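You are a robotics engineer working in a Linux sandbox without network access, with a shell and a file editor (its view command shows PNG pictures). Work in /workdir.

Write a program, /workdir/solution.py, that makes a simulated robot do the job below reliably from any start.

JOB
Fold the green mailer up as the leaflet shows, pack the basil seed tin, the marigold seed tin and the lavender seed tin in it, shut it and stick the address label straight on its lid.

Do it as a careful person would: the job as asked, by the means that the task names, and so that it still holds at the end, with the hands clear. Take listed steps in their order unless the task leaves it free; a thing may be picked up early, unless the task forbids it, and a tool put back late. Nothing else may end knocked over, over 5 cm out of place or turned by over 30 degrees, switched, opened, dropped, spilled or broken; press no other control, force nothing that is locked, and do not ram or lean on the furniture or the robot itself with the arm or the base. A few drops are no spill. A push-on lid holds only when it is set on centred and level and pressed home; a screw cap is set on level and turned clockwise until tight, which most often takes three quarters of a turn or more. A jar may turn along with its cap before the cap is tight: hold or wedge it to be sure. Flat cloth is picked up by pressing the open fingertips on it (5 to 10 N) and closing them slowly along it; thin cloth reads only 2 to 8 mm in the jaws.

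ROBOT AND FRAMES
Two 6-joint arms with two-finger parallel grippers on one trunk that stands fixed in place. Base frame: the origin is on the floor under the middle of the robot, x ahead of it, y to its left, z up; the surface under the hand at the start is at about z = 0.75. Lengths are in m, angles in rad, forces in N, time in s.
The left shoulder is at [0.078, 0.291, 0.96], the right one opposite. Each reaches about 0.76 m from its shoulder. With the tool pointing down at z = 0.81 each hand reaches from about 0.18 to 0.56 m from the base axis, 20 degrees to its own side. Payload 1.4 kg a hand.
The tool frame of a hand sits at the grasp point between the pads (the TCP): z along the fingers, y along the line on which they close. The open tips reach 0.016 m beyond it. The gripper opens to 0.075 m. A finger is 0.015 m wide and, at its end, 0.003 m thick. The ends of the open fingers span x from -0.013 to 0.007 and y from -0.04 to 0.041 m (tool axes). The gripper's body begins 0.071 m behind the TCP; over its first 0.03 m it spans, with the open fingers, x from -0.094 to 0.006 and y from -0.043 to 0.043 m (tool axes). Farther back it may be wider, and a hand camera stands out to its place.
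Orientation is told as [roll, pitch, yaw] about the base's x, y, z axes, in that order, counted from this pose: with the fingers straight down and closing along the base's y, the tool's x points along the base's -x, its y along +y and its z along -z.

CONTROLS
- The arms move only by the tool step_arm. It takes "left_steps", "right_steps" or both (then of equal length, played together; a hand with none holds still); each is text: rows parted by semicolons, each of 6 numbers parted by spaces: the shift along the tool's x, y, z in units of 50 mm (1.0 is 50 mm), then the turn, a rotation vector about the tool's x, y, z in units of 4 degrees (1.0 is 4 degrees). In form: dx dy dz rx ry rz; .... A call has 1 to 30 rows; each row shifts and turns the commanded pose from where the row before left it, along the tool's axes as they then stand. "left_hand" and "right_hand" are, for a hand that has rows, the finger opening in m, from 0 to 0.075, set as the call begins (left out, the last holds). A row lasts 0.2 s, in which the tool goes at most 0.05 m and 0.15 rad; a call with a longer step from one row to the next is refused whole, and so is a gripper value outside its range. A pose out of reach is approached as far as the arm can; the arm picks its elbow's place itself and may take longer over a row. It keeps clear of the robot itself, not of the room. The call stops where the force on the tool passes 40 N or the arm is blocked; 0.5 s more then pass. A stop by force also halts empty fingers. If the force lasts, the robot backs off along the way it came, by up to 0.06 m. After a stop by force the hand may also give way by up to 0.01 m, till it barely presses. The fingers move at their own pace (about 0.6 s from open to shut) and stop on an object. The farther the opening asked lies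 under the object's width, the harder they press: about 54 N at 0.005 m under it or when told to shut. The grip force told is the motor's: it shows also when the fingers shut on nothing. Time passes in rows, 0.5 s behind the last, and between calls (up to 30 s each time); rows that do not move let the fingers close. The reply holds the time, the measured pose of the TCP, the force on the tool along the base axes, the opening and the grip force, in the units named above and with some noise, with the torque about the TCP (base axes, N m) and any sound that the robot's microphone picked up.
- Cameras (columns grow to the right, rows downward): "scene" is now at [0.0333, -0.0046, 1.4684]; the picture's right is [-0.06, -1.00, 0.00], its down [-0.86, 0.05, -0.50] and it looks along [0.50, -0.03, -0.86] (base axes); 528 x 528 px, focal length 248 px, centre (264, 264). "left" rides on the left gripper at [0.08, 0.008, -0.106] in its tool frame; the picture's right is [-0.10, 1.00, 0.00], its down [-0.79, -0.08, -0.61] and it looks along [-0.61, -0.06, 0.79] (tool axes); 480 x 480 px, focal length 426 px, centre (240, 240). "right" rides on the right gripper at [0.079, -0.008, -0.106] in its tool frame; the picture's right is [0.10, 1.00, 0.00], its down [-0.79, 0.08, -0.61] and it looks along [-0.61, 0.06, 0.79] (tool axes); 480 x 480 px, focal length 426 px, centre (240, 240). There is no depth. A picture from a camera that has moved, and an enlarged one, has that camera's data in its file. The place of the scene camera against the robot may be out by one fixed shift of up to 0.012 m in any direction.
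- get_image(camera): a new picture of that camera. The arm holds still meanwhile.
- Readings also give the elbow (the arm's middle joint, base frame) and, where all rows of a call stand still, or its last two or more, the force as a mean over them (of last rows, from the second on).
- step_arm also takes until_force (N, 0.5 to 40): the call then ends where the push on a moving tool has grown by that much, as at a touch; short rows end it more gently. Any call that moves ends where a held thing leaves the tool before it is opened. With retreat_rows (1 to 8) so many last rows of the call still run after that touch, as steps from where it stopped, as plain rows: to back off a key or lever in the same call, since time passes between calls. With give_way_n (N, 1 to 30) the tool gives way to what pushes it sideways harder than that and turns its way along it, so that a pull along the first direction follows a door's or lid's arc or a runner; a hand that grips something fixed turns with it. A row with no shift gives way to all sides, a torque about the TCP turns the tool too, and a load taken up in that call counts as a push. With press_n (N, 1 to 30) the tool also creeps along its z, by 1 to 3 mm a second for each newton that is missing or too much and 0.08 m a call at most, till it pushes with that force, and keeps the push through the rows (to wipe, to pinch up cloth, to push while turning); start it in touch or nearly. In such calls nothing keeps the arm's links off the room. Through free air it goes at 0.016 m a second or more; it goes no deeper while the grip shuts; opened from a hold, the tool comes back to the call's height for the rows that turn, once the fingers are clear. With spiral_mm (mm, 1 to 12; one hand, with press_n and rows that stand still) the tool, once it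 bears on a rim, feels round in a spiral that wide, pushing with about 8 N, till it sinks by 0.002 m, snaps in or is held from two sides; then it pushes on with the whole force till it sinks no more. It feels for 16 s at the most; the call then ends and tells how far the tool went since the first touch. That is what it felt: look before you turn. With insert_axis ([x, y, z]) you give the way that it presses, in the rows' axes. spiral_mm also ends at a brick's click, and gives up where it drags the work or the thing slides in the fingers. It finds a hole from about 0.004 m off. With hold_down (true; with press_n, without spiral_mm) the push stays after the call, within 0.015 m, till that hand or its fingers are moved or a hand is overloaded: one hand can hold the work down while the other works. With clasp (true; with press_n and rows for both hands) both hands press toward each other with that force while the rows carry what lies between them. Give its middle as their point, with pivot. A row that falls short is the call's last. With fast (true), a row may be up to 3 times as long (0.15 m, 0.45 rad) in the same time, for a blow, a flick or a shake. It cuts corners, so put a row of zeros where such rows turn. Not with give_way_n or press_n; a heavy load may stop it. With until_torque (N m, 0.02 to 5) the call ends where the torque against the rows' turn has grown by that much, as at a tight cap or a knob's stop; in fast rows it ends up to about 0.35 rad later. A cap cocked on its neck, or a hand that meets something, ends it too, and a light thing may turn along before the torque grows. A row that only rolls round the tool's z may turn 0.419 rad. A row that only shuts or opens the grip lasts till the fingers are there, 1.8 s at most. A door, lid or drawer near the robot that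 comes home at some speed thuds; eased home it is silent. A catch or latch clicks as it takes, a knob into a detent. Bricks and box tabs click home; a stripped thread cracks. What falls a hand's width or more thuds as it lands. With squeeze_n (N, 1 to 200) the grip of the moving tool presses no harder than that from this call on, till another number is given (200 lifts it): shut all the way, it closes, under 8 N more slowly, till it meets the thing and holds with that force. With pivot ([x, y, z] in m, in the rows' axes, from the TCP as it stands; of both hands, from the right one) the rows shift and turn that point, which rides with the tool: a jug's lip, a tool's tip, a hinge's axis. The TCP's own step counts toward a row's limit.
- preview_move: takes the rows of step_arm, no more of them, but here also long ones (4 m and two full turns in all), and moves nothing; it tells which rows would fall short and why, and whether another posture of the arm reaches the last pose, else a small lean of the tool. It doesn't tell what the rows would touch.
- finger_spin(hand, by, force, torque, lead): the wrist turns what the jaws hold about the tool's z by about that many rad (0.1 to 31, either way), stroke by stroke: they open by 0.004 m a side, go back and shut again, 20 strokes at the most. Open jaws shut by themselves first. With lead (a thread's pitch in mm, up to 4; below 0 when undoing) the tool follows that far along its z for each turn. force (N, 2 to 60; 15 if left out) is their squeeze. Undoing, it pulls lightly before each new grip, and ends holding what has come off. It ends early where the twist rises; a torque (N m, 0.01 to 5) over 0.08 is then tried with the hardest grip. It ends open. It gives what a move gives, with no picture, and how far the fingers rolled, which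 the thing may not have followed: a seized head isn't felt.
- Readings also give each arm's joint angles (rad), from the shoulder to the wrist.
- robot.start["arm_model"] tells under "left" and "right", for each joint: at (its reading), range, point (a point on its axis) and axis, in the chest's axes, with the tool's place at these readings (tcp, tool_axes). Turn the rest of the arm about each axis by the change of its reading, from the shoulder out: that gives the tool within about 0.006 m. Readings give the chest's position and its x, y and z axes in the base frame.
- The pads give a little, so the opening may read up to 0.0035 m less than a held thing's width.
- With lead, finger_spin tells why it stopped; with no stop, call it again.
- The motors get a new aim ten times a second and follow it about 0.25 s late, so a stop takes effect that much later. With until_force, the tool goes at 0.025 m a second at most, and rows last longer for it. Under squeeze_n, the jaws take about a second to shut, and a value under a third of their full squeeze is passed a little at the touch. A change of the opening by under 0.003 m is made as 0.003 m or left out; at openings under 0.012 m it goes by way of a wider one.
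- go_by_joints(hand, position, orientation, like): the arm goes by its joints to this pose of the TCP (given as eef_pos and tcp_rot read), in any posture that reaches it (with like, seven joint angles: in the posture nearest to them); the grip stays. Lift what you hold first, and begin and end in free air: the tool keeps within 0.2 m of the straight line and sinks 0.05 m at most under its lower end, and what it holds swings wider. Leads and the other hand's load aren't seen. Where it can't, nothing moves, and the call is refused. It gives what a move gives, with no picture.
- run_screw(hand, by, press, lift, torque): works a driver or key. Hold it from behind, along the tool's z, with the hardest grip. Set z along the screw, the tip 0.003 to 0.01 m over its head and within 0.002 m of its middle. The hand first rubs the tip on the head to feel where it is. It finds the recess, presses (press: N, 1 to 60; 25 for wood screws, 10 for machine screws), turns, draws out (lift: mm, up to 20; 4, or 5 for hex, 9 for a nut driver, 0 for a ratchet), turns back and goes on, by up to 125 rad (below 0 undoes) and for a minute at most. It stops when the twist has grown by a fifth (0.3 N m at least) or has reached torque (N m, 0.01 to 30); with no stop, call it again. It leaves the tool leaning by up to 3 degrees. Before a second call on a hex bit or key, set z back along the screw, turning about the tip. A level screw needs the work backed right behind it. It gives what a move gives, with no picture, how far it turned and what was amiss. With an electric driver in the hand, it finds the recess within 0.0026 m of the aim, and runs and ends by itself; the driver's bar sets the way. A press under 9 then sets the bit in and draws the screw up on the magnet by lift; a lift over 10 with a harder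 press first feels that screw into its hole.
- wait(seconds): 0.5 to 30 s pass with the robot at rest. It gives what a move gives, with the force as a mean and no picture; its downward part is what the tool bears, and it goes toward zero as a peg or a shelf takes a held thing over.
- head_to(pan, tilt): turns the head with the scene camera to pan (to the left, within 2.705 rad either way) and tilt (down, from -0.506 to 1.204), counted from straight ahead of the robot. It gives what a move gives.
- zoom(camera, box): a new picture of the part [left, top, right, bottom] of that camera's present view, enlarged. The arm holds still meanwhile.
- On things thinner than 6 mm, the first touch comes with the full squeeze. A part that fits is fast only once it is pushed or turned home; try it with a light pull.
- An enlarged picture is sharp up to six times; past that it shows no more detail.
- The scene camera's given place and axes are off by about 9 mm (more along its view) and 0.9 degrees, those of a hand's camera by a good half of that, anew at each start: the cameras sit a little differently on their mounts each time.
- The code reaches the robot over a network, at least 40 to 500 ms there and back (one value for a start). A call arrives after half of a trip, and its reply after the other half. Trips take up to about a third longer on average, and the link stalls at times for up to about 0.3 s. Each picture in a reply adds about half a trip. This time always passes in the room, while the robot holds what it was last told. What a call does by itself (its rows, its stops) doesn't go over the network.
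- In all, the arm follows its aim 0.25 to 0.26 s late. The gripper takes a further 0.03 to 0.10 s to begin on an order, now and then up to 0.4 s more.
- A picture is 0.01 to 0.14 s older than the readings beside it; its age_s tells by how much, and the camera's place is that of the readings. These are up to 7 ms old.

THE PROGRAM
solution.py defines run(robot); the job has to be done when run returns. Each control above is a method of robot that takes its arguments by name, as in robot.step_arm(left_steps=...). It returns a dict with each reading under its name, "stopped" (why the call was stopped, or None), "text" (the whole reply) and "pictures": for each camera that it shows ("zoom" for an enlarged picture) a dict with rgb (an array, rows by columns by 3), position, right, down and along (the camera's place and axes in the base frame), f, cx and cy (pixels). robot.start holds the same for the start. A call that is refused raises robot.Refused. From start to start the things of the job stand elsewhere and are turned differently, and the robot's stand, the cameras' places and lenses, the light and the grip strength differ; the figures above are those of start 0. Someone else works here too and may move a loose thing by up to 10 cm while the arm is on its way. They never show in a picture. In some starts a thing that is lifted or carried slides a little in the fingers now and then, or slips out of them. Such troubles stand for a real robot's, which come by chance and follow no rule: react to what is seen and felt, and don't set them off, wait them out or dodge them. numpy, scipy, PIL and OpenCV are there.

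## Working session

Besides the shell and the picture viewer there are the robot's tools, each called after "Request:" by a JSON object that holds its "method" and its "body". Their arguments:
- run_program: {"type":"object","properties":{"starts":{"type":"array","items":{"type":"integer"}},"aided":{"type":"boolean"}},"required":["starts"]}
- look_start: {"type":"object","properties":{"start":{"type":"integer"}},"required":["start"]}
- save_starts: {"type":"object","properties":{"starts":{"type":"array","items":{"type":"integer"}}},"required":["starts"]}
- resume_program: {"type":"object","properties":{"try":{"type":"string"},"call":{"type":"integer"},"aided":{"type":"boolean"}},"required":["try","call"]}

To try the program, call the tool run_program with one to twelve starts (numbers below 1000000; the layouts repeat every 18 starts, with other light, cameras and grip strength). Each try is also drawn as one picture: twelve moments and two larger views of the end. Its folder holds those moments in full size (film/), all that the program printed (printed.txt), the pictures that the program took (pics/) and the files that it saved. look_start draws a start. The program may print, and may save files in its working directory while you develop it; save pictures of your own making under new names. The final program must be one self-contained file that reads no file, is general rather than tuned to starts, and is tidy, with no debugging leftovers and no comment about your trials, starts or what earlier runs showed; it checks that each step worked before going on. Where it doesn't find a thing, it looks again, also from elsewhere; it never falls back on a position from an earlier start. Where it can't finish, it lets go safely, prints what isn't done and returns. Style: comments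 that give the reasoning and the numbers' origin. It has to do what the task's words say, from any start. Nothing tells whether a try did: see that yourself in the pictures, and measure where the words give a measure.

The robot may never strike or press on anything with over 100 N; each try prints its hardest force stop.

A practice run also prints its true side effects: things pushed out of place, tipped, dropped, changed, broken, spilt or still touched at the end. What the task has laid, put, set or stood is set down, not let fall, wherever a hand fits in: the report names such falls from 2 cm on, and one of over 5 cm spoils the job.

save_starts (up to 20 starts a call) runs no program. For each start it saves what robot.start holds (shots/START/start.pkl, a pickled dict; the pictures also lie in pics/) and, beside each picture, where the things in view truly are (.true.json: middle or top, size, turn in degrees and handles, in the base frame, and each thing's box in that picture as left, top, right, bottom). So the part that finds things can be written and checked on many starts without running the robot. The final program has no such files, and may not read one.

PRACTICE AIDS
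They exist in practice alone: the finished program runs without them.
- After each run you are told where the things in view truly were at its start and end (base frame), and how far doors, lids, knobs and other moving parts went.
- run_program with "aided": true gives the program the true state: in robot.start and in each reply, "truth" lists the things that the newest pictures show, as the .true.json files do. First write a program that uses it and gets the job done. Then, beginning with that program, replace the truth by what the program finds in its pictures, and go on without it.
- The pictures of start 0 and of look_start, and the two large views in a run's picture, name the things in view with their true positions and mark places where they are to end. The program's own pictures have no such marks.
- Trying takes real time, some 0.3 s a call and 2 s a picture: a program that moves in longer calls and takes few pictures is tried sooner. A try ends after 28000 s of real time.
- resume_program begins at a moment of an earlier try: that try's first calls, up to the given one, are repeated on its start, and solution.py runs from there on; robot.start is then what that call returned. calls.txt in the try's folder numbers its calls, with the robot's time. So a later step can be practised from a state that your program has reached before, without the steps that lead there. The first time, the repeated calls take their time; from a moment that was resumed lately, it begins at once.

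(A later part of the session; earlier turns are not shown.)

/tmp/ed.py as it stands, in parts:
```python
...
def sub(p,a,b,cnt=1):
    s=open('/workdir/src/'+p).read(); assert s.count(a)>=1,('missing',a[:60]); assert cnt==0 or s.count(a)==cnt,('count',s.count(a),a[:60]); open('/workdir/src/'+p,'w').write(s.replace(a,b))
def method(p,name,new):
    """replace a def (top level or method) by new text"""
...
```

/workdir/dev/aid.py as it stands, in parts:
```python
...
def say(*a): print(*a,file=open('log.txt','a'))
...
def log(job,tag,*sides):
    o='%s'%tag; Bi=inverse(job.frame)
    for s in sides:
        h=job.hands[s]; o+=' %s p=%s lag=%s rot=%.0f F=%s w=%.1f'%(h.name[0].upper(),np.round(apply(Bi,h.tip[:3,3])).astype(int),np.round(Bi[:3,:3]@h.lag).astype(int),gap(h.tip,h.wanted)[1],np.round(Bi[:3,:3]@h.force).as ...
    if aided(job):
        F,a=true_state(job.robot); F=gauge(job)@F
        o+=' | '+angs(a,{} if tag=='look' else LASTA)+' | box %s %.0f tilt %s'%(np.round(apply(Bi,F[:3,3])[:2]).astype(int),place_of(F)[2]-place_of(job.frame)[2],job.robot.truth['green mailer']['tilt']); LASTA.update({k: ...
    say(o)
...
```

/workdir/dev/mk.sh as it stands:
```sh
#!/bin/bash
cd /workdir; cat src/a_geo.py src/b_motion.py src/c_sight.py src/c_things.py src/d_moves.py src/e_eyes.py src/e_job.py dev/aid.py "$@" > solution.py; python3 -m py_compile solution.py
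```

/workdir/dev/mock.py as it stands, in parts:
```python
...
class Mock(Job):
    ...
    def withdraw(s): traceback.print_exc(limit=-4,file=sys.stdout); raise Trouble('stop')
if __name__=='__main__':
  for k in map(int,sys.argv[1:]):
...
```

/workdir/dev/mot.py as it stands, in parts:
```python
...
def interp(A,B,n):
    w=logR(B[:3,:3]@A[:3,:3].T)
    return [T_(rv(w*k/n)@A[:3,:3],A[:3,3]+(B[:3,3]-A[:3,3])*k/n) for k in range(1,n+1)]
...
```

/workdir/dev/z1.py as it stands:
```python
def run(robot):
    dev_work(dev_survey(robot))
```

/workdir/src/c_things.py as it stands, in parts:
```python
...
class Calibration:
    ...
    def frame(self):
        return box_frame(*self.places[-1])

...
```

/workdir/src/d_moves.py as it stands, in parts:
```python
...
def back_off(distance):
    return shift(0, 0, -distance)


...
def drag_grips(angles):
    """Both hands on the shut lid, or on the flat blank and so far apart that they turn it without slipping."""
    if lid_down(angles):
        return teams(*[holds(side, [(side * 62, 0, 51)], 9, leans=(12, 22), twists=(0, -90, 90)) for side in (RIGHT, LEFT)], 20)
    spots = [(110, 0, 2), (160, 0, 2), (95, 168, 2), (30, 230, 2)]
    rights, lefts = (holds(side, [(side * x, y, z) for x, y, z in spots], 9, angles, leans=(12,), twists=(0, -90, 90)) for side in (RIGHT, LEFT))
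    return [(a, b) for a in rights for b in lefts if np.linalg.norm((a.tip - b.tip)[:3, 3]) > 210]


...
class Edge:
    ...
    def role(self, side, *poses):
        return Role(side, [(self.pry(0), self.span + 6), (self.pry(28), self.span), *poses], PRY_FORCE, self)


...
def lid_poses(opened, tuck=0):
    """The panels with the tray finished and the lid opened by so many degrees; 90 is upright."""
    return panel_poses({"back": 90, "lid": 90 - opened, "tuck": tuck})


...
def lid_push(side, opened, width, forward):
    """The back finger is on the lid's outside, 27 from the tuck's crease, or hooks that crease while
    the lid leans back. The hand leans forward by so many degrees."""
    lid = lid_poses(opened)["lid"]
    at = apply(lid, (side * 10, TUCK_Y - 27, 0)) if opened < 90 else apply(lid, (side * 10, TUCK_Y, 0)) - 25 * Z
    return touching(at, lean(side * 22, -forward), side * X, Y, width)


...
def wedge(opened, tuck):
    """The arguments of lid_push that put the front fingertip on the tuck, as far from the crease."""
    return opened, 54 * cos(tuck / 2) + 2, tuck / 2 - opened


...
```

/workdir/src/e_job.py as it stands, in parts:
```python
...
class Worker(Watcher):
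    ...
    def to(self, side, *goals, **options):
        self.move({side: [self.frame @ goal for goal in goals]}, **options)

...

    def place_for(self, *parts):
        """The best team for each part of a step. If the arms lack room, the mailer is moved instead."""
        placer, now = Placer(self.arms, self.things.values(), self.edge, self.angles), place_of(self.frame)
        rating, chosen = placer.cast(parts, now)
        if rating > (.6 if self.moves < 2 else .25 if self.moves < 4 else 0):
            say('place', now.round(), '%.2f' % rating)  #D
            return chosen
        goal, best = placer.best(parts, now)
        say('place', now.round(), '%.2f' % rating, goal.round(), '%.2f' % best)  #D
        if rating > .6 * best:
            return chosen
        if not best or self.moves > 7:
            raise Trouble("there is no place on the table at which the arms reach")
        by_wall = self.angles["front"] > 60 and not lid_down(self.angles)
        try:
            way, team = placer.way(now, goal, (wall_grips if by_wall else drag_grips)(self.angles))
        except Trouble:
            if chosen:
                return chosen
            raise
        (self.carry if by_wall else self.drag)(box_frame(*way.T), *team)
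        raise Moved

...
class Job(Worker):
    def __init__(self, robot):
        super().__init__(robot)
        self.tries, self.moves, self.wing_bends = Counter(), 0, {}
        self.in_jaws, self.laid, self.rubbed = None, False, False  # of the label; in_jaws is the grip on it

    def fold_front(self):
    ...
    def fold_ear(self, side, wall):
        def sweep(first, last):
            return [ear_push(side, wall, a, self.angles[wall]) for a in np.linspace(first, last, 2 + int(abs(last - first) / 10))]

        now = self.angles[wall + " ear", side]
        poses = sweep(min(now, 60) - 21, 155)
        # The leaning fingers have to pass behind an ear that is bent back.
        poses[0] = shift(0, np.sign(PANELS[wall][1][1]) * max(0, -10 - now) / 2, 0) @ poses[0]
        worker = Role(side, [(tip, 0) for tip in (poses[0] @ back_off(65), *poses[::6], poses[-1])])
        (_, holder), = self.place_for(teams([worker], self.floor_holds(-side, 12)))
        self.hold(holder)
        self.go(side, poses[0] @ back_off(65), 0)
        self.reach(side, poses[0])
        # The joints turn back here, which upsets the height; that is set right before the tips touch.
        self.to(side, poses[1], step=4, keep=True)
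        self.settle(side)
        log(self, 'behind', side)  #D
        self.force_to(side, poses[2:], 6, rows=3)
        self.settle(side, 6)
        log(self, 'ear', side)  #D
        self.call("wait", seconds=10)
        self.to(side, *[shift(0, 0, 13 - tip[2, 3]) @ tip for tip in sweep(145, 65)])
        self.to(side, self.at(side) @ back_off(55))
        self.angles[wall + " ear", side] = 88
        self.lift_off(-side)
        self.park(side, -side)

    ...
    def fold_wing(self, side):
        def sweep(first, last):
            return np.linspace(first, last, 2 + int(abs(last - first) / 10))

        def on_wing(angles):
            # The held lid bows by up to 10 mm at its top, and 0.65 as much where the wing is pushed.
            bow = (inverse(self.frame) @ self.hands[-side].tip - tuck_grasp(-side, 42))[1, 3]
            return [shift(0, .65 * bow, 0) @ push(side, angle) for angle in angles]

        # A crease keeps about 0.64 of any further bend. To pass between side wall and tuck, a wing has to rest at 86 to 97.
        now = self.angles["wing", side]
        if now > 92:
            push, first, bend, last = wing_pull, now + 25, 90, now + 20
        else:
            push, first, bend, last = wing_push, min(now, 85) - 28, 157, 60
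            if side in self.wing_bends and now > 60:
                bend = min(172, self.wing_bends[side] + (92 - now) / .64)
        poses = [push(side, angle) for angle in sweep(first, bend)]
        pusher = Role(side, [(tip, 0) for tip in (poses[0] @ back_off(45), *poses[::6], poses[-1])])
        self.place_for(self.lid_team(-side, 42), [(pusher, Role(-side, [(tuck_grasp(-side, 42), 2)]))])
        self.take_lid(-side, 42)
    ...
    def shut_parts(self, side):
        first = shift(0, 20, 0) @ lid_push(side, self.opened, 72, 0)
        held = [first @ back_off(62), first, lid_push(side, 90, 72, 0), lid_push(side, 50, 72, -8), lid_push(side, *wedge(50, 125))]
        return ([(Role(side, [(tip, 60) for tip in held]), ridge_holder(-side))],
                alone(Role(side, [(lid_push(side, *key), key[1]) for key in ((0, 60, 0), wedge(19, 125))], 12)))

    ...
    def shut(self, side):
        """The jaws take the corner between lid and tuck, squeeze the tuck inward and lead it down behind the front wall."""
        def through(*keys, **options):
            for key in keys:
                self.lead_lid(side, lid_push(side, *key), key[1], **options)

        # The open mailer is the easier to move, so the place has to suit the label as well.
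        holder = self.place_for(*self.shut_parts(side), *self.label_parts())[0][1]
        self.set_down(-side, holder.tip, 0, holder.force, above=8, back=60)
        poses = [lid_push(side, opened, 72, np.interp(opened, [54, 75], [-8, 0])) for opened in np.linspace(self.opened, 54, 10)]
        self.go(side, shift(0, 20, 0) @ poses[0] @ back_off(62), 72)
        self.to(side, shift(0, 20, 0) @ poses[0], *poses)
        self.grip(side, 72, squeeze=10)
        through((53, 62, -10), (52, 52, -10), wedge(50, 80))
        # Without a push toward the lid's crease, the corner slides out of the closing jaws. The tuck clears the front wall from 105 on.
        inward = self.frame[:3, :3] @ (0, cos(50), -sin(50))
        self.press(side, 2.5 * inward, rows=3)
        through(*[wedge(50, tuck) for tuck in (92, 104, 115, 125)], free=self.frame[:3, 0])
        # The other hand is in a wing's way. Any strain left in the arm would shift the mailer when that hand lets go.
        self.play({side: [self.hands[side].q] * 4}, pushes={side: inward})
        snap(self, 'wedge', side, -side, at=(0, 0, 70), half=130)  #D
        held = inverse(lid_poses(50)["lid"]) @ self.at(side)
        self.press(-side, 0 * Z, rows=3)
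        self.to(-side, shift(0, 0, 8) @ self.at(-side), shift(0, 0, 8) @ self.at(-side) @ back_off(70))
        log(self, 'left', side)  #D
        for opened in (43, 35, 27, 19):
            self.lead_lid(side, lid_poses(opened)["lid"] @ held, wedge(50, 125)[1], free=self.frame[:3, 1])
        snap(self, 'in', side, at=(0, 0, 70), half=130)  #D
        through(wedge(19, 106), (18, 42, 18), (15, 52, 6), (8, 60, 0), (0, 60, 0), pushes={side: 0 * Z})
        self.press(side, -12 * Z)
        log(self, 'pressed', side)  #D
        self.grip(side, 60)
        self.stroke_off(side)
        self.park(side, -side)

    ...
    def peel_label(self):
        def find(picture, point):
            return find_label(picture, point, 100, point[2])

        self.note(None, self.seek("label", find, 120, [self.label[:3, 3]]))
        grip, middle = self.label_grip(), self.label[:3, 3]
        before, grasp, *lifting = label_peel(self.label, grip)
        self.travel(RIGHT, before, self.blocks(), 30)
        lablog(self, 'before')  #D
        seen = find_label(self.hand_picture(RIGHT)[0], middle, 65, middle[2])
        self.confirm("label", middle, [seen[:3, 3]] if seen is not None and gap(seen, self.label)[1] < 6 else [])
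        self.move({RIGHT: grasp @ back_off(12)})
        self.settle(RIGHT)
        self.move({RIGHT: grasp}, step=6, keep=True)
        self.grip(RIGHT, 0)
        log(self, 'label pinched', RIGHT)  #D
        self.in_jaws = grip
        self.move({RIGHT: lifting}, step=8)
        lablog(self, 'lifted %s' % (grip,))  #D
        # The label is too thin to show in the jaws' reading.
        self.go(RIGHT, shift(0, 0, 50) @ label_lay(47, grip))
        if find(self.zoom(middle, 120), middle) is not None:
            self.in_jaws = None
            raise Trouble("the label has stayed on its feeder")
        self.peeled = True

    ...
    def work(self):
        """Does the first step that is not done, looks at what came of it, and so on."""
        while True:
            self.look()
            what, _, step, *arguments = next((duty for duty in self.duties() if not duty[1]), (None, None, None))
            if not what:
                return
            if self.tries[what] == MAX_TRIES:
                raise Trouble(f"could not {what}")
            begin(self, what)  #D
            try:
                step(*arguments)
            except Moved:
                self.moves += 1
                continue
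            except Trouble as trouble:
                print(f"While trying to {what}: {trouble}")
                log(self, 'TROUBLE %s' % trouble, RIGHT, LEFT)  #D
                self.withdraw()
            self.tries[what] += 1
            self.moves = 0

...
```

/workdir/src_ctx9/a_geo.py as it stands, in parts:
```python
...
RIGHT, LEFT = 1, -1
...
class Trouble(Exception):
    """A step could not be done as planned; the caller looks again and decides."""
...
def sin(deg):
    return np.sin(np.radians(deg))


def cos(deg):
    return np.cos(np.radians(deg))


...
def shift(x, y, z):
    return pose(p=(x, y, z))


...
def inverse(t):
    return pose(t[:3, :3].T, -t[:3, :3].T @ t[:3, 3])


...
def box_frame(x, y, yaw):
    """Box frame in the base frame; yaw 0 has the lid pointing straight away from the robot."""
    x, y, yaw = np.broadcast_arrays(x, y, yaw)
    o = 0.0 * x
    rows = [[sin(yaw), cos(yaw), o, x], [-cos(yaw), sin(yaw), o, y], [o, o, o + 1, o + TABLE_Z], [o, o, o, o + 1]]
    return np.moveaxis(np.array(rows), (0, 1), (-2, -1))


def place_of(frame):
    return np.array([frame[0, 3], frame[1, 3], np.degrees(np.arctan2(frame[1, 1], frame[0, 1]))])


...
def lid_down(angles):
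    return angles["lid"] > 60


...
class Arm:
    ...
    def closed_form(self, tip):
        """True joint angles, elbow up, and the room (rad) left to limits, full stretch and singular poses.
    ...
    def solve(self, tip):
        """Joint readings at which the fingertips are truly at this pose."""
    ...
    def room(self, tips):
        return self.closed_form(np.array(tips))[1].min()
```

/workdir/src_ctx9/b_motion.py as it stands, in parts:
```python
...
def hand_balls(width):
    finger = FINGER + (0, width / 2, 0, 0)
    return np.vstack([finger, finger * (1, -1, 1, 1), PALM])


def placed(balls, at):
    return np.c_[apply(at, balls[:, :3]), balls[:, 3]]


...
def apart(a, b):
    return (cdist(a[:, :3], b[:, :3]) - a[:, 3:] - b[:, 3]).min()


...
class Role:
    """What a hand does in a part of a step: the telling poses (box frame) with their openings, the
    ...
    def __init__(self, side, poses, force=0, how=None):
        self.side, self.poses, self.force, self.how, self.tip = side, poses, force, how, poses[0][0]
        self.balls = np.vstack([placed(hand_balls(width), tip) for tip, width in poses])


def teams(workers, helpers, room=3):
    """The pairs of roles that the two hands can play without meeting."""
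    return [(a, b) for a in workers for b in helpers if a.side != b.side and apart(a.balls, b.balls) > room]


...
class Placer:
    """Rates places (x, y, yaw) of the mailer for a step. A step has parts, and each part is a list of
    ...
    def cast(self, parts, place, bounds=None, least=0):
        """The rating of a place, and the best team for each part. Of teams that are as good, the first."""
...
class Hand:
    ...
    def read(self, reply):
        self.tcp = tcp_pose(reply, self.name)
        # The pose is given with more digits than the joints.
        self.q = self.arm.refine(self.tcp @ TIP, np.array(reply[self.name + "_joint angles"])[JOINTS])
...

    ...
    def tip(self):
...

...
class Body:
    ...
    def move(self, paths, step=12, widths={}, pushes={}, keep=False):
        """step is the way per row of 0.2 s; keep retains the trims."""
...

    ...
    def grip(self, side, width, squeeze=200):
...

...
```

View /tmp/v.png

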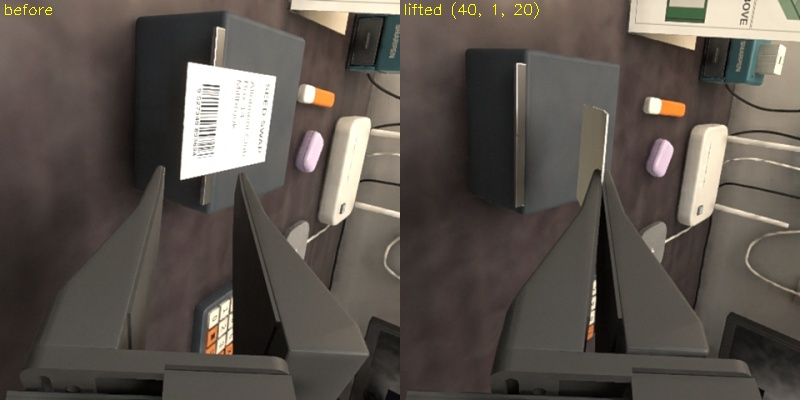

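```bash
cd /workdir; cp -r src src_ctx10; python3 - <<'E'
exec(open('/workdir/dev/ed.py').read())
# shut at 42
sub('e_job.py','lid_push(side, 50, 72, -8), lid_push(side, *wedge(50, 125))]','lid_push(side, 44, 72, -14), lid_push(side, *wedge(42, 125))]')
sub('e_job.py','''        poses = [lid_push(side, opened, 72, np.interp(opened, [54, 75], [-8, 0])) for opened in np.linspace(self.opened, 54, 10)]''',
'''        # Leaning back, the front finger passes round the tuck's rim and comes down on its face. Edge-on, the tuck would jam.
        poses = [lid_push(side, opened, 72, np.interp(opened, [44, 75], [-14, 0])) for opened in np.linspace(self.opened, 44, 10)]''')
sub('e_job.py','through((53, 62, -10), (52, 52, -10), wedge(50, 80))','through((42, 62, -14), (42, 52, -11), wedge(42, 80))')
sub('e_job.py','(0, cos(50), -sin(50))','(0, cos(42), -sin(42))')
sub('e_job.py','through(*[wedge(50, tuck)','through(*[wedge(42, tuck)')
sub('e_job.py','inverse(lid_poses(50)["lid"])','inverse(lid_poses(42)["lid"])')
sub('e_job.py','for opened in (43, 35, 27, 19):','for opened in (35, 27, 19):')
sub('e_job.py','wedge(50, 125)[1], free','wedge(42, 125)[1], free')
# wing pull
sub('e_job.py','wing_pull, now + 25, 90, now + 20','wing_pull, now + 25, 92, now + 20')
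# room between the hands
sub('b_motion.py','''def teams(workers, helpers, room=3):
    """The pairs of roles that the two hands can play without meeting."""
    return [(a, b) for a in workers for b in helpers if a.side != b.side and apart(a.balls, b.balls) > room]''',
'''def teams(workers, helpers, room=14):
    """The pairs of roles that leave so much room between the hands or, if there are none, any room."""
    rooms = {(a, b): apart(a.balls, b.balls) for a in workers for b in helpers if a.side != b.side}
    return [team for team in rooms if rooms[team] > room] or [team for team in rooms if rooms[team] > 3]''')
sub('d_moves.py','return [(a, b) for a in rights for b in lefts if np.linalg.norm','return [(a, b) for a, b in teams(rights, lefts, 25) if np.linalg.norm')
sub('b_motion.py','''        self.balls = np.vstack([placed(hand_balls(width), tip) for tip, width in poses])
''','''        self.balls = np.vstack([placed(hand_balls(width), tip) for tip, width in poses])
        self.key = side, self.tip.round(1).tobytes()
''')
method('e_job.py','place_for','''    def untried(self, part):
        """Leaves out the teams whose last role has been in trouble at this step, as long as others are left."""
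        return [team for team in part if team[-1].key not in self.failed] or part

    def engage(self, chosen):
        self.engaged = {team[-1].key for team in chosen}
        return chosen

    def place_for(self, *parts):
        """The best team for each part of a step. If the arms lack room, the mailer is moved instead."""
        placer, now = Placer(self.arms, self.things.values(), self.edge, self.angles), place_of(self.frame)
        parts = [self.untried(part) for part in parts]
        rating, chosen = placer.cast(parts, now)
        if rating > (.6 if self.moves < 2 else .25 if self.moves < 4 else 0):
            say('place', now.round(), '%.2f' % rating)  #D
            return self.engage(chosen)
        goal, best = placer.best(parts, now)
        say('place', now.round(), '%.2f' % rating, goal.round(), '%.2f' % best)  #D
        if rating > .6 * best:
            return self.engage(chosen)
        if not best or self.moves > 7:
            self.failed = set()
            raise Trouble("there is no place on the table at which the arms reach")
        by_wall = self.angles["front"] > 60 and not lid_down(self.angles)
        try:
            way, team = placer.way(now, goal, self.untried((wall_grips if by_wall else drag_grips)(self.angles)))
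        except Trouble:
            if chosen:
                return self.engage(chosen)
            self.failed = set()
            raise
        self.engage([team])
        (self.carry if by_wall else self.drag)(box_frame(*way.T), *team)
        raise Moved
''')
sub('e_job.py','''        self.tries, self.moves, self.wing_bends = Counter(), 0, {}
''','''        self.tries, self.moves, self.wing_bends = Counter(), 0, {}
        self.engaged, self.failed = set(), set()  # keys of roles
''')
sub('e_job.py','''            try:
                step(*arguments)
            except Moved:''','''            self.engaged = set()
            try:
                step(*arguments)
                self.failed = set()
            except Moved:''')
sub('e_job.py','''                log(self, 'TROUBLE %s' % trouble, RIGHT, LEFT)  #D
''','''                log(self, 'TROUBLE %s' % trouble, RIGHT, LEFT)  #D
                self.failed |= self.engaged
''')
sub('e_job.py','''        self.move({RIGHT: grasp}, step=6, keep=True)
        self.grip(RIGHT, 0)
''','''        self.move({RIGHT: grasp}, step=6, keep=True)
        # The label bends up at the feeder's edge, 10 from where the jaws have to be to get round it.
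        self.move({RIGHT: grasp @ shift(0, 10 * np.sign(grasp[2, 1]), 0)}, step=5, keep=True)
        self.grip(RIGHT, 0)
''')
E
grep -n "room" src/*.py | grep -v '"""\|#' | head; dev/mk.sh dev/z1.py; cd /tmp; (OMP_NUM_THREADS=1 python3 /workdir/dev/mock.py 0 1 2 3 4 5 6 7 8 > /tmp/mA.txt 2>&1 &); OMP_NUM_THREADS=1 timeout 570 python3 /workdir/dev/mock.py 9 10 11 12 13 14 15 16 17 > /tmp/mB.txt 2>&1; cat /tmp/mA.txt /tmp/mB.txt
```

```text
src/a_geo.py:316:        q, room = self.closed_form(tip)
src/a_geo.py:317:        if room > -.1:
src/a_geo.py:324:    def room(self, tips):
src/b_motion.py:132:def teams(workers, helpers, room=14):
src/b_motion.py:134:    rooms = {(a, b): apart(a.balls, b.balls) for a in workers for b in helpers if a.side != b.side}
src/b_motion.py:135:    return [team for team in rooms if rooms[team] > room] or [team for team in rooms if rooms[team] > 3]
src/c_things.py:166:        q, room = arm.closed_form(tip)
src/c_things.py:171:        if room > .25 and points > 60 and obstacles.clearance(arm, q, 75) > 40:
src/e_eyes.py:126:    def see_room(self):
src/e_eyes.py:147:        self.see_room()
0 1471s cpu 47s  frwa C[460 62 -76] bawa bawa C[502 42 -38] rifrea rifrea ribaea C[423 -128 -30] lefrea lefrea C[372 -114 -10] lebaea lebaea C[413 -44 -10] crriinwa crriinwa rorisiwa crleinwa rolesiwa C[414 -44 -6] lewi lewi C[400 -38 -6] riwi riwi C[358 -38 -8] tu tu pabati pamati palati C[446 52 24] shli <l 1 [446 52 24]> shli lilifoantr shli stla <l 1 [446 52 24]> prlaflli
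1 1457s cpu 67s  D[412 -34 28] frwa frwa C[445 56 -80] bawa bawa C[501 48 -38] rifrea rifrea ribaea C[399 -130 -30] lefrea lefrea C[375 -124 -8] lebaea lebaea C[384 -56 -8] crriinwa crriinwa rorisiwa crleinwa rolesiwa lewi riwi C[356 -54 -22] tu tu pabati pamati palati C[413 -2 22] shli <l 1 [413 -2 22]> shli lilifoantr shli stla <l 1 [413 -2 22]> prlaflli
2 1486s cpu 79s  D[421 -6 -40] frwa frwa C[445 62 -86] bawa bawa C[501 62 -38] rifrea rifrea ribaea C[431 -76 -24] lefrea lefrea C[431 -76 4] lebaea lebaea C[427 -38 4] crriinwa crriinwa rorisiwa C[426 -38 -10] crleinwa crleinwa rolesiwa C[399 -50 -6] lewi lewi riwi C[385 -50 -32] tu tu pabati pamati palati C[413 40 22] shli <l 1 [413 40 22]> shli lilifoantr shli stla <l 1 [413 40 22]> prlaflli
3 1470s cpu 43s  frwa C[462 4 -74] bawa bawa C[463 -60 4] rifrea rifrea[7 r-feeder] C[444 -60 0] ribaea ribaea C[415 -128 0] lefrea lefrea C[407 -124 0] lebaea lebaea crriinwa rorisiwa C[415 -98 -14] crleinwa crleinwa rolesiwa C[407 -98 -4] lewi lewi C[388 -76 -2] riwi riwi tu pabati pamati palati C[435 36 28] shli <l 1 [435 36 28]> shli lilifoantr shli stla <l 1 [435 36 28]> prlaflli
4 1518s cpu 68s  D[362 -246 32] frwa frwa C[428 -82 -94] bawa bawa C[456 -160 -10] rifrea rifrea[1 r-feeder] ribaea C[344 -278 -10] lefrea lefrea C[330 -262 -6] lebaea lebaea C[404 -194 -6] crriinwa crriinwa rorisiwa C[348 -172 -28] crleinwa crleinwa rolesiwa C[335 -160 -18] lewi lewi C[353 -120 -8] riwi riwi tu pabati pamati palati C[419 -60 26] shli <l 1 [419 -60 26]> shli lilifoantr shli stla <l 1 [419 -60 26]> prlaflli
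5 1489s cpu 46s  frwa C[435 -92 -84] bawa bawa C[492 -150 -12] rifrea rifrea C[427 -150 -12] ribaea ribaea C[389 -268 -12] lefrea lefrea C[366 -252 0] lebaea lebaea C[370 -200 0] crriinwa crriinwa rorisiwa C[351 -162 -28] crleinwa crleinwa rolesiwa C[352 -162 -14] lewi lewi C[352 -104 -10] riwi riwi tu pabati pamati palati C[412 -44 24] shli <l 1 [412 -44 24]> shli lilifoantr shli stla[7 r-robot] <l 1 [412 -44 24]> prlaflli
6 1506s cpu 49s  frwa C[425 -28 -102] bawa bawa C[519 -8 -44] rifrea rifrea C[485 42 -44] ribaea ribaea C[463 -86 -24] lefrea lefrea C[407 -72 -4] lebaea lebaea C[392 -70 -4] crriinwa crriinwa rorisiwa C[392 -70 -16] crleinwa crleinwa rolesiwa C[388 -70 -8] lewi lewi C[388 -40 -4] riwi riwi C[355 -44 -24] tu tu pabati pamati palati C[406 56 24] shli <l 1 [406 56 24]> shli lilifoantr shli stla <l 1 [406 56 24]> prlaflli
7 1494s cpu 50s  frwa C[435 -76 -104] bawa bawa C[505 -22 -6] rifrea rifrea C[449 -22 -4] ribaea ribaea C[415 -134 -4] lefrea lefrea C[407 -128 0] lebaea lebaea C[397 -72 0] crriinwa crriinwa rorisiwa C[397 -72 -14] crleinwa crleinwa rolesiwa C[388 -70 -6] lewi lewi C[388 -70 -2] riwi riwi tu pabati pamati palati C[435 56 28] shli <l 1 [435 56 28]> shli lilifoantr shli stla <l 1 [435 56 28]> prlaflli
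8 1531s cpu 56s  D[484 -2 16] frwa frwa C[485 -2 -104] bawa bawa C[527 8 -46] rifrea rifrea C[522 14 -50] ribaea ribaea C[466 -92 -24] lefrea lefrea C[438 -86 0] lebaea lebaea crriinwa rorisiwa C[437 -88 -14] crleinwa crleinwa rolesiwa C[424 -86 -6] lewi lewi C[433 -24 0] riwi riwi C[405 -28 -22] tu tu pabati pamati palati C[452 26 24] shli <l 1 [452 26 24]> shli lilifoantr shli stla <l 1 [452 26 24]> prlaflli
9 1553s cpu 68s  D[335 -108 46] frwa frwa C[346 3 -77] bawa C[364 46 -98] bawa bawa C[410 -60 -2] rifrea[7 r-tray] rifrea[-1 r-feeder] C[382 -76 -6] ribaea ribaea C[316 -204 -20] lefrea lefrea C[349 -156 8] lebaea lebaea C[349 -98 8] crriinwa crriinwa rorisiwa C[358 -102 -22] crleinwa crleinwa rolesiwa C[322 -114 -10] lewi lewi riwi tu C[340 -114 -10] pabati pabati pamati palati C[373 14 28] shli <l 1 [373 14 28]> shli lilifoantr[5 l-robot] shli stla <l 1 [373 14 28]> prlaflli
10 1446s cpu 44s  frwa C[380 116 -90] bawa bawa C[501 96 -38] rifrea rifrea ribaea C[431 -76 -24] lefrea lefrea C[361 -72 -12] lebaea lebaea C[403 -8 -12] crriinwa crriinwa rorisiwa crleinwa rolesiwa C[385 -24 -6] lewi lewi riwi C[337 -28 -20] tu tu pabati pamati palati C[399 -8 22] shli <l 1 [399 -8 22]> shli lilifoantr shli stla <l 1 [399 -8 22]> prlaflli
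11 1551s cpu 93s  D[367 30 -2] frwa frwa C[372 116 -88] bawa bawa C[336 63 -5] rifrea C[334 110 28] rifrea rifrea C[307 104 24] ribaea ribaea C[446 -32 0] lefrea lefrea C[437 -34 16] lebaea lebaea C[437 4 16] crriinwa crriinwa rorisiwa C[437 4 -4] crleinwa crleinwa rolesiwa C[400 4 0] lewi lewi riwi C[349 -12 -2] tu tu pabati pamati palati C[400 -6 28] shli <l 1 [400 -6 28]> shli lilifoantr shli stla <l 1 [400 -6 28]> prlaflli
12 1485s cpu 44s  frwa C[435 -146 -104] bawa bawa C[490 -130 -6] rifrea rifrea C[471 -114 -10] ribaea ribaea C[435 -220 -10] lefrea lefrea C[407 -216 2] lebaea lebaea C[387 -178 2] crriinwa crriinwa rorisiwa C[397 -136 -20] crleinwa crleinwa rolesiwa C[393 -136 -10] lewi lewi C[392 -72 -6] riwi riwi tu pabati pamati palati C[439 -6 24] shli <l 1 [439 -6 24]> shli lilifoantr shli stla <l 1 [439 -6 24]> prlaflli
13 1534s cpu 66s  D[367 -156 36] frwa frwa C[428 -88 -86] bawa bawa C[451 -140 -4] rifrea rifrea C[447 -140 -14] ribaea ribaea C[442 -252 -2] lefrea lefrea C[405 -252 6] lebaea lebaea C[404 -188 6] crriinwa crriinwa rorisiwa C[353 -162 -24] crleinwa crleinwa rolesiwa C[353 -162 -14] lewi lewi C[344 -88 -12] riwi riwi tu pabati pamati palati C[414 -38 24] shli <l 1 [414 -38 24]> shli lilifoantr shli stla <l 1 [414 -38 24]> prlaflli
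14 1524s cpu 70s  D[358 -134 40] frwa frwa C[428 -34 -92] bawa bawa C[442 -102 -6] rifrea rifrea[2 r-feeder] C[442 -108 -10] ribaea ribaea C[344 -230 -10] lefrea lefrea C[330 -230 -8] lebaea lebaea C[395 -146 -8] crriinwa crriinwa rorisiwa C[391 -134 -20] crleinwa crleinwa rolesiwa C[358 -146 -14] lewi lewi C[353 -104 -10] riwi riwi tu pabati pamati palati C[419 -12 22] shli <l 1 [419 -12 22]> shli lilifoantr shli stla <l 1 [419 -12 22]> prlaflli
15 1518s cpu 67s  D[376 -134 44] frwa frwa C[423 -44 -84] bawa bawa C[447 -98 -4] rifrea rifrea[3 r-feeder] C[433 -108 -6] ribaea ribaea C[433 -200 14] lefrea lefrea lebaea C[432 -140 14] crriinwa crriinwa rorisiwa C[377 -134 -24] crleinwa crleinwa rolesiwa C[363 -134 -10] lewi lewi C[362 -104 -4] riwi riwi tu pabati pamati palati C[428 -12 28] shli <l 1 [428 -12 28]> shli lilifoantr shli stla <l 1 [428 -12 28]> prlaflli
16 1494s cpu 47s  frwa C[475 -50 -78] bawa bawa C[502 -86 -6] rifrea rifrea C[494 -92 -12] ribaea ribaea C[475 -204 -6] lefrea lefrea C[470 -204 12] lebaea lebaea C[470 -146 12] crriinwa crriinwa rorisiwa C[419 -118 -18] crleinwa crleinwa rolesiwa C[396 -120 -10] lewi lewi C[381 -98 -6] riwi riwi tu pabati pamati palati C[442 4 24] shli <l 1 [442 4 24]> shli lilifoantr shli stla <l 1 [442 4 24]> prlaflli
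17 1523s cpu 45s  frwa C[475 -140 -102] bawa bawa C[484 -144 -10] rifrea rifrea C[415 -114 -10] ribaea ribaea C[400 -128 -8] lefrea lefrea C[400 -160 -2] lebaea lebaea C[428 -162 -2] crriinwa crriinwa rorisiwa C[405 -108 -6] crleinwa crleinwa rolesiwa C[414 -66 -6] lewi lewi C[423 -18 0] riwi riwi C[405 -92 -32] tu tu C[433 -44 -32] pabati pabati pamati palati C[438 -16 24] shli <l 1 [438 -16 24]> shli lilifoantr shli stla <l 1 [438 -16 24]> prlaflli
```

```bash
cd /workdir; python3 - <<'E'
exec(open('/workdir/dev/ed.py').read())
sub('e_job.py','''worker = Role(side, [(tip, 0) for tip in (poses[0] @ back_off(65), *poses[::6], poses[-1])])''','''worker = Role(side, [(tip, 0) for tip in (poses[0] @ back_off(65), *poses[::3], poses[-1])])''')
E
dev/mk.sh dev/z1.py; cd /tmp; cat > /tmp/mk2.py <<'E'
import sys
src=open('/workdir/dev/mock.py').read().replace("if __name__=='__main__':","if 0:")
exec(src)
class M2(Mock):
    def play(s,goals,*a,**k):
        n=len(s.worst); Mock.play(s,goals,*a,**k)
        w=min(s.worst[n:])
        if w[0]<8: print(s.doing,w,[f.name+':%d'%f.lineno for f in traceback.extract_stack()[-5:-1]])
    def fold_side(s,side): raise SystemExit
for k in map(int,sys.argv[1:]):
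    j=M2(k)
    try: j.work()
    except SystemExit: print(k,j.out)
E
(OMP_NUM_THREADS=1 python3 /tmp/mk2.py 4 9 > /tmp/mA.txt 2>&1 &); OMP_NUM_THREADS=1 python3 /tmp/mk2.py 14 15; sleep 10; cat /tmp/mA.txt
```

```text
fold in the right front ear (np.float64(2.229312589194084), 'r-feeder') ['work:2565', 'fold_ear:2084', 'to:1797', 'move:729']
fold in the right front ear (np.float64(2.229312589194084), 'r-feeder') ['work:2565', 'fold_ear:2087', 'park:1598', 'travel:771']
14  D[ 358 -134   40] frwa frwa C[428 -34 -92] bawa bawa C[ 442 -102   -6] rifrea rifrea[2 r-feeder] C[ 442 -108  -10] ribaea ribaea C[ 339 -236  -10] lefrea lefrea C[ 330 -230   -8] lebaea lebaea C[ 395 -146   -8] crriinwa crriinwa
fold in the right front ear (np.float64(3.2395859122498862), 'r-feeder') ['work:2565', 'fold_ear:2084', 'to:1797', 'move:729']
fold in the right front ear (np.float64(3.2395859122498862), 'r-feeder') ['work:2565', 'fold_ear:2087', 'park:1598', 'travel:771']
15  D[ 376 -134   44] frwa frwa C[423 -44 -84] bawa bawa C[447 -98  -4] rifrea rifrea[3 r-feeder] C[ 433 -108   -6] ribaea ribaea C[ 433 -200   14] lefrea lefrea lebaea C[ 432 -140   14] crriinwa crriinwa
fold in the right front ear (np.float64(0.9499189668789114), 'r-feeder') ['work:2565', 'fold_ear:2084', 'to:1797', 'move:729']
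fold in the right front ear (np.float64(1.4926235653411126), 'r-feeder') ['work:2565', 'fold_ear:2087', 'park:1598', 'travel:771']
4  D[ 362 -246   32] frwa frwa C[428 -82 -94] bawa bawa C[ 456 -160  -10] rifrea rifrea[1 r-feeder] ribaea C[ 339 -284  -10] lefrea lefrea C[ 325 -268   -6] lebaea lebaea C[ 404 -194   -6] crriinwa crriinwa
fold in the right front ear (np.float64(7.049995720447722), 'r-tray') ['carry:65', 'carry:1913', 'to:1797', 'move:729']
9  D[ 335 -108   46] frwa frwa C[346   3 -77] bawa C[364  46 -98] bawa bawa C[401   0  -2] rifrea[7 r-tray] rifrea C[372 -76  -4] ribaea ribaea C[ 316 -204  -20] lefrea lefrea C[ 349 -156    8] lebaea lebaea C[349 -98   8] crriinwa crriinwa
```

```bash
cd /workdir; python3 - <<'E'
exec(open('/workdir/dev/ed.py').read())
sub('e_job.py','''        worker = Role(side, [(tip, 0) for tip in (poses[0] @ back_off(65), *poses[::3], poses[-1])])''','''        leaving = [shift(0, 0, 13 - tip[2, 3]) @ tip for tip in sweep(145, 65)]
        worker = Role(side, [(tip, 0) for tip in (poses[0] @ back_off(65), *poses[::6], poses[-1], leaving[-1] @ back_off(55))])''')
sub('e_job.py','''        self.to(side, *[shift(0, 0, 13 - tip[2, 3]) @ tip for tip in sweep(145, 65)])
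''','''        self.to(side, *leaving)
''')
sub('a_geo.py',open('src/a_geo.py').read()[open('src/a_geo.py').read().index('\n    def room(self, tips)'):],'')
E
tail -20 src/a_geo.py; dev/mk.sh dev/z1.py; cd /tmp; (OMP_NUM_THREADS=1 python3 /tmp/mk2.py 4 9 1 2 3 13 > /tmp/mA.txt 2>&1 &); OMP_NUM_THREADS=1 python3 /tmp/mk2.py 14 15 11 5 8 17; sleep 20; cat /tmp/mA.txt
```

```text
        return q[2] - self.crook > .2 and .2 < q[4] < np.pi - .2 and out + self.knuckle * np.sin(q[1] + q[2] + q[3]) > 70

    def refine(self, tip, q):
        for _ in range(6):
            j, now = self.jacobian(q)
            error = np.r_[tip[:3, 3] - now[:3, 3], log_rot(tip[:3, :3] @ now[:3, :3].T)]
            if np.abs(error[:3]).max() < .01 and np.abs(error[3:]).max() < 1e-4:
                break
            q = q + np.linalg.lstsq(j, error, rcond=1e-6)[0]
        return q

    def solve(self, tip):
        """Joint readings at which the fingertips are truly at this pose."""
        q, room = self.closed_form(tip)
        if room > -.1:
            q = self.refine(self.unstand @ tip, q)
            q = q - self.offset - self.sag * self.gravity(q)
            if min((q - self.range[:, 0]).min(), (self.range[:, 1] - q).min()) > .025:
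                return q
        raise Trouble(f"the {self.name} hand can't reach {np.round(tip[:3, 3])}")
While trying to fold in the right front ear: no clear way for the left hand
Traceback (most recent call last):
  File "<string>", line 1595, in park
  File "<string>", line 759, in travel
  File "<string>", line 429, in find_route
Trouble: no clear way for the left hand

During handling of the above exception, another exception occurred:

Traceback (most recent call last):
  File "<string>", line 2085, in fold_ear
  File "<string>", line 1600, in park
  File "<string>", line 759, in travel
  File "<string>", line 429, in find_route
Trouble: no clear way for the left hand
While trying to fold in the right front ear: the left hand can't reach [471. -98. 823.]
Traceback (most recent call last):
  File "<string>", line 1794, in to
  File "<string>", line 725, in move
  File "<string>", line 720, in joint_goals
  File "<string>", line 322, in solve
Trouble: the left hand can't reach [471. -98. 823.]
Traceback (most recent call last):
  File "<string>", line 2563, in work
  File "<string>", line 2084, in fold_ear
  File "<string>", line 1810, in lift_off
  File "<string>", line 1794, in to
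  File "<string>", line 725, in move
  File "<string>", line 720, in joint_goals
  File "<string>", line 322, in solve
Trouble: the left hand can't reach [471. -98. 823.]

During handling of the above exception, another exception occurred:

Traceback (most recent call last):
  File "/tmp/mk2.py", line 12, in <module>
    try: j.work()
         ~~~~~~^^
  File "<string>", line 2572, in work
  File "<string>", line 66, in withdraw
Trouble: stopTraceback (most recent call last):
  File "<string>", line 1595, in park
  File "<string>", line 759, in travel
  File "<string>", line 429, in find_route
Trouble: no clear way for the left hand

During handling of the above exception, another exception occurred:

Traceback (most recent call last):
  File "<string>", line 2563, in work
  File "<string>", line 2085, in fold_ear
  File "<string>", line 1600, in park
  File "<string>", line 759, in travel
  File "<string>", line 429, in find_route
Trouble: no clear way for the left hand

During handling of the above exception, another exception occurred:

Traceback (most recent call last):
  File "/tmp/mk2.py", line 12, in <module>
    try: j.work()
         ~~~~~~^^
  File "<string>", line 2572, in work
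  File "<string>", line 66, in withdraw
Trouble: stop
```

```bash
cd /tmp; cat > /tmp/mk3.py <<'E'
import sys
src=open('/workdir/dev/mock.py').read().replace("if __name__=='__main__':","if 0:")
exec(src)
def say(*a): 
    if a[0]=='place': print(J.doing,*a)
class M2(Mock):
    def fold_ear(s,side,wall):
        if side<0: raise SystemExit
        Mock.fold_ear(s,side,wall)
    def hold(s,role,above=65):
        print('hold',role.side,role.tip[:3,3].round(),role.tip[:3,2].round(2),role.tip[:3,0].round(2),s.arms[role.side].solve(s.frame@role.tip).round(2),s.arms[role.side].closed_form(s.frame@role.tip)[1])
        Mock.hold(s,role,above)
for k in map(int,sys.argv[1:]):
    J=M2(k); print({n:(inverse(b[0])[:3,3].round(),b[1]) for n,b in J.things.items()})
    try: J.work()
    except (SystemExit,Trouble): print(k,J.out)
E
(OMP_NUM_THREADS=1 python3 /tmp/mk3.py 4 > /tmp/mA.txt 2>&1 &); OMP_NUM_THREADS=1 python3 /tmp/mk3.py 14 | grep -v '^  File\|^Trace\|^$\|^During'; sleep 5; grep -v '^  File\|^Trace\|^$\|^During' /tmp/mA.txt; sed -n 200,315p /workdir/src/a_geo.py
```

```text
{'tray': (array([395., 190., 770.]), array([88., 88., 21.])), 'feeder': (array([ 448., -470.,  787.]), array([72.5, 60. , 38. ])), 'leaflet': (array([705.,   0., 900.]), array([ 70., 500., 200.]))}
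fold up the front wall place [ 353. -132.   10.] 0.13 [ 358. -134.   40.] 1.00
hold 1 [116.  -0.   3.] [ 0.21 -0.   -0.98] [-0.98  0.   -0.21] [0.15 0.5  2.1  0.6  1.77 1.54] 0.5187831806632679
hold -1 [-155.   -3.    3.] [ 0.18 -0.1  -0.98] [-0.85  0.49 -0.21] [ 0.83  0.64  1.83  0.6   1.38 -1.09] 0.9375619698762947
fold up the front wall place [ 358. -134.   40.] 1.00
hold -1 [-60.  26.   2.] [ 0.24 -0.   -0.97] [-0. -1. -0.] [0.83 0.75 1.71 0.47 1.56 1.52] 0.5378383480842066
fold up the back wall place [ 358. -134.   40.] 0.00 [428. -34. -92.] 1.00
fold up the back wall place [428. -34. -92.] 1.00
hold -1 [ 36. -15.   6.] [-0.51  0.29 -0.81] [ 0.7  -0.4  -0.59] [ 0.8   0.62  2.01 -0.08  1.71  0.2 ] 1.0442564899156768
fold in the right front ear place [428. -34. -92.] 0.00 [ 451. -102.  -12.] 0.56
fold in the right front ear place [ 451. -102.  -12.] 0.56 [ 451. -102.  -12.] 0.56
hold -1 [-47.   5.   3.] [ 0.12  0.21 -0.97] [-0.49 -0.84 -0.24] [ 0.72  1.23  0.71  0.98  1.56 -0.02] 0.21968088106428868
While trying to fold in the right front ear: no clear way for the left hand
Trouble: no clear way for the left hand
Trouble: no clear way for the left hand
14  D[ 358 -134   40] frwa frwa C[428 -34 -92] bawa bawa C[ 451 -102  -12] rifrea
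{'tray': (array([394., 141., 770.]), array([88., 88., 21.])), 'feeder': (array([ 448., -520.,  787.]), array([72.5, 60. , 38. ])), 'leaflet': (array([705.,   0., 900.]), array([ 70., 500., 200.]))}
fold up the front wall place [ 336. -229.  -21.] 0.00 [ 362. -246.   32.] 1.00
hold 1 [116.  -0.   3.] [ 0.21 -0.   -0.98] [-0.98  0.   -0.21] [-0.21  0.21  2.52  0.4   1.8   1.76] 0.303330639501999
hold -1 [-155.   -3.    3.] [ 0.18 -0.1  -0.98] [-0.85  0.49 -0.21] [ 0.88  1.08  0.97  1.03  1.32 -1.58] 0.48127430419449335
fold up the front wall place [ 362. -246.   32.] 1.00
hold -1 [-60.  26.   2.] [ 0.24 -0.   -0.97] [-0. -1. -0.] [0.95 1.09 1.01 0.73 1.52 1.52] 0.5293426573546653
fold up the back wall place [ 362. -246.   32.] 0.00 [428. -82. -94.] 1.00
fold up the back wall place [428. -82. -94.] 1.00
hold -1 [ 36. -15.   6.] [-0.51  0.29 -0.81] [ 0.7  -0.4  -0.59] [ 0.88  0.69  1.85 -0.07  1.71  0.25] 1.1669711853723623
fold in the right front ear place [428. -82. -94.] 0.00 [ 456. -150.  -12.] 0.55
fold in the right front ear place [ 456. -150.  -12.] 0.55 [ 456. -150.  -12.] 0.55
hold -1 [-54.   4.   3.] [ 0.    0.24 -0.97] [ 0.72 -0.68 -0.17] [0.74 1.24 0.69 0.94 1.66 1.32] 0.20752976760108194
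While trying to fold in the right front ear: the left hand can't reach [471. -98. 823.]
Trouble: the left hand can't reach [471. -98. 823.]
4  D[ 362 -246   32] frwa frwa C[428 -82 -94] bawa bawa C[ 456 -150  -12] rifrea
PLAY = np.array([1.5, 1.2, .3, 0, 1.3, 1.5]) / 1000  # rad by which a joint trails its motor


def tcp_pose(reply, name):
    return pose(Rotation.from_euler("xyz", reply[name + "_tcp_rot"]).as_matrix() @ DOWN, np.array(reply[name + "_eef_pos"]) * 1000)


def camera_pose(data):
    axes = Rotation.from_matrix(np.c_[data["right"], data["down"], data["along"]]).as_matrix()
    return pose(axes, np.array(data["position"]) * 1000)


class Arm:
    """Kinematics of one arm, with the errors of its readings as far as they have been measured."""

    def __init__(self, start, side):
        self.side, self.name = side, NAME[side]
        model, chest = start["arm_model"][self.name], np.array(start["chest position"])
        self.at, self.range = np.array(model["at"])[JOINTS], np.array(model["range"])[JOINTS]
        self.points = (np.array(model["point"])[JOINTS] + chest) * 1000
        self.axes = np.array([unit(a) for a in np.array(model["axis"])[JOINTS]])
        axes = Rotation.from_matrix(np.array(model["tool_axes"]).T).as_matrix()
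        self.tool = pose(axes, (np.array(model["tcp"]) + chest) * 1000)
        self.lens = inverse(tcp_pose(start, self.name)) @ camera_pose(start["pictures"][self.name])
        self.set_errors(np.zeros(24))
        # Link lengths for the closed-form solution, with the upper arm upright and the rest level.
        tcp, p, _ = self.chain([0, 0, np.pi / 2, 0, np.pi / 2, 0])
        self.foot, self.shoulder = p[0, :2], np.array([p[1, 0] - p[0, 0], p[1, 2]])
        self.upper, self.fore = np.linalg.norm(p[2] - p[1]), np.linalg.norm(p[3] - p[2])
        self.crook = np.arctan2(p[3, 2] - p[2, 2], p[3, 0] - p[2, 0])
        self.knuckle = p[4, 0] - p[3, 0]
        self.wrist = apply(inverse(tcp @ TIP), [p[4, 0], p[5, 1], p[5, 2]])

    def set_errors(self, x):
        """x counts in spreads from what is usual."""
        offset, sag, mount, stand = USUAL_ERRORS + ERROR_SPREADS * x.reshape(4, 6)
        self.offset, self.sag, self.mount = offset / 1000, sag / 1000, nudge(mount)
        self.stand = shift(*self.points[0]) @ nudge(stand) @ shift(*-self.points[0])
        self.unstand = inverse(self.stand)

    def chain(self, q):
        """TCP pose, and a point and the direction of each joint's axis."""
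        r, p, points, axes = np.eye(3), np.zeros(3), [], []
        for point, axis, angle in zip(self.points, self.axes, q - self.at):
            points.append(r @ point + p)
            axes.append(r @ axis)
            step = exp_rot(axis * angle)
            p, r = p + r @ (point - step @ point), r @ step
        return pose(r, p) @ self.tool, np.array(points), np.array(axes)

    def jacobian(self, q):
        tcp, points, axes = self.chain(q)
        tip = tcp @ TIP
        return np.vstack([np.cross(axes, tip[:3, 3] - points).T, axes.T]), tip

    def gravity(self, q):
        """Rough torque of the arm's weight about each joint (N m); it only has to scale the sag and the slack."""
        tcp, p, axes = self.chain(q)
        at = np.array([p[1], (p[1] + p[2]) / 2, (p[2] + p[3]) / 2, (p[3] + p[4]) / 2, p[5], p[5] + 40 * tcp[:3, 2]])
        mass = np.array([0, 1.4, 1.0, .45, .4, .7])
        return np.array([cross(mass[j:] @ (at[j:] - p[j]), -.00981 * Z) @ axes[j] for j in range(6)])

    def true_joints(self, q):
        return q + self.offset + self.sag * self.gravity(q)

    def tip(self, q):
        """Where the fingertips truly are at the joint readings q."""
        return self.stand @ self.chain(self.true_joints(q))[0] @ TIP

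    def camera(self, q):
        return self.tip(q) @ inverse(TIP) @ self.lens @ self.mount

    def closed_form(self, tip):
        """True joint angles, elbow up, and the room (rad) left to limits, full stretch and singular poses.
        Takes one pose or a stack of them."""
        def dot(a, b):
            return (a * b).sum(-1)

        tip = self.unstand @ tip
        x, z = tip[..., :3, 0], tip[..., :3, 2]
        wrist = tip[..., :3, :3] @ self.wrist + tip[..., :3, 3]
        out = (wrist - [*self.foot, 0]) * [1, 1, 0]
        radius = np.sqrt(dot(out, out))
        u = out / radius[..., None]
        n = u[..., [1, 0, 2]] * [-1, 1, 0]
        pitch = np.arctan2(-z[..., 2], dot(z, u))
        a5 = u * np.sin(pitch)[..., None] + Z * np.cos(pitch)[..., None]
        r = radius - self.shoulder[0] - self.knuckle * np.cos(pitch)
        h = wrist[..., 2] - self.shoulder[1] + self.knuckle * np.sin(pitch)
        c = (r * r + h * h - self.upper ** 2 - self.fore ** 2) / (2 * self.upper * self.fore)
        bend = np.arccos(np.clip(c, -1, 1))
        q2 = np.arctan2(r, h) - np.arctan2(self.fore * np.sin(bend), self.upper + self.fore * np.cos(bend))
        q3, q5 = bend + self.crook, np.arccos(np.clip(self.side * dot(z, n), -1, 1))
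        # The left arm is the mirror image of the right one.
        q = np.stack([self.side * np.arctan2(u[..., 1], u[..., 0]), q2, q3, pitch + np.pi / 2 - q2 - q3, q5,
                      self.side * np.arctan2(dot(x, np.cross(a5, z)), -dot(x, a5))], -1)
        low, high = self.range.T + self.offset
        return q, np.min([np.minimum(q - low, high - q).min(-1), np.where(c < 1, bend - .25, .75 - c),
                          np.minimum(q5, np.pi - q5) - .25, (radius - 90) / 150], 0)

    def regular(self, q):
        """Whether rows can lead through q: elbow and wrist bent, the wrist in front of the shoulder."""
        out = self.shoulder[0] + self.upper * np.sin(q[1]) + self.fore * np.sin(q[1] + q[2] - self.crook)
        return q[2] - self.crook > .2 and .2 < q[4] < np.pi - .2 and out + self.knuckle * np.sin(q[1] + q[2] + q[3]) > 70

    def refine(self, tip, q):
        for _ in range(6):
            j, now = self.jacobian(q)
            error = np.r_[tip[:3, 3] - now[:3, 3], log_rot(tip[:3, :3] @ now[:3, :3].T)]
            if np.abs(error[:3]).max() < .01 and np.abs(error[3:]).max() < 1e-4:
                break
            q = q + np.linalg.lstsq(j, error, rcond=1e-6)[0]
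        return q

    def solve(self, tip):
        """Joint readings at which the fingertips are truly at this pose."""
```

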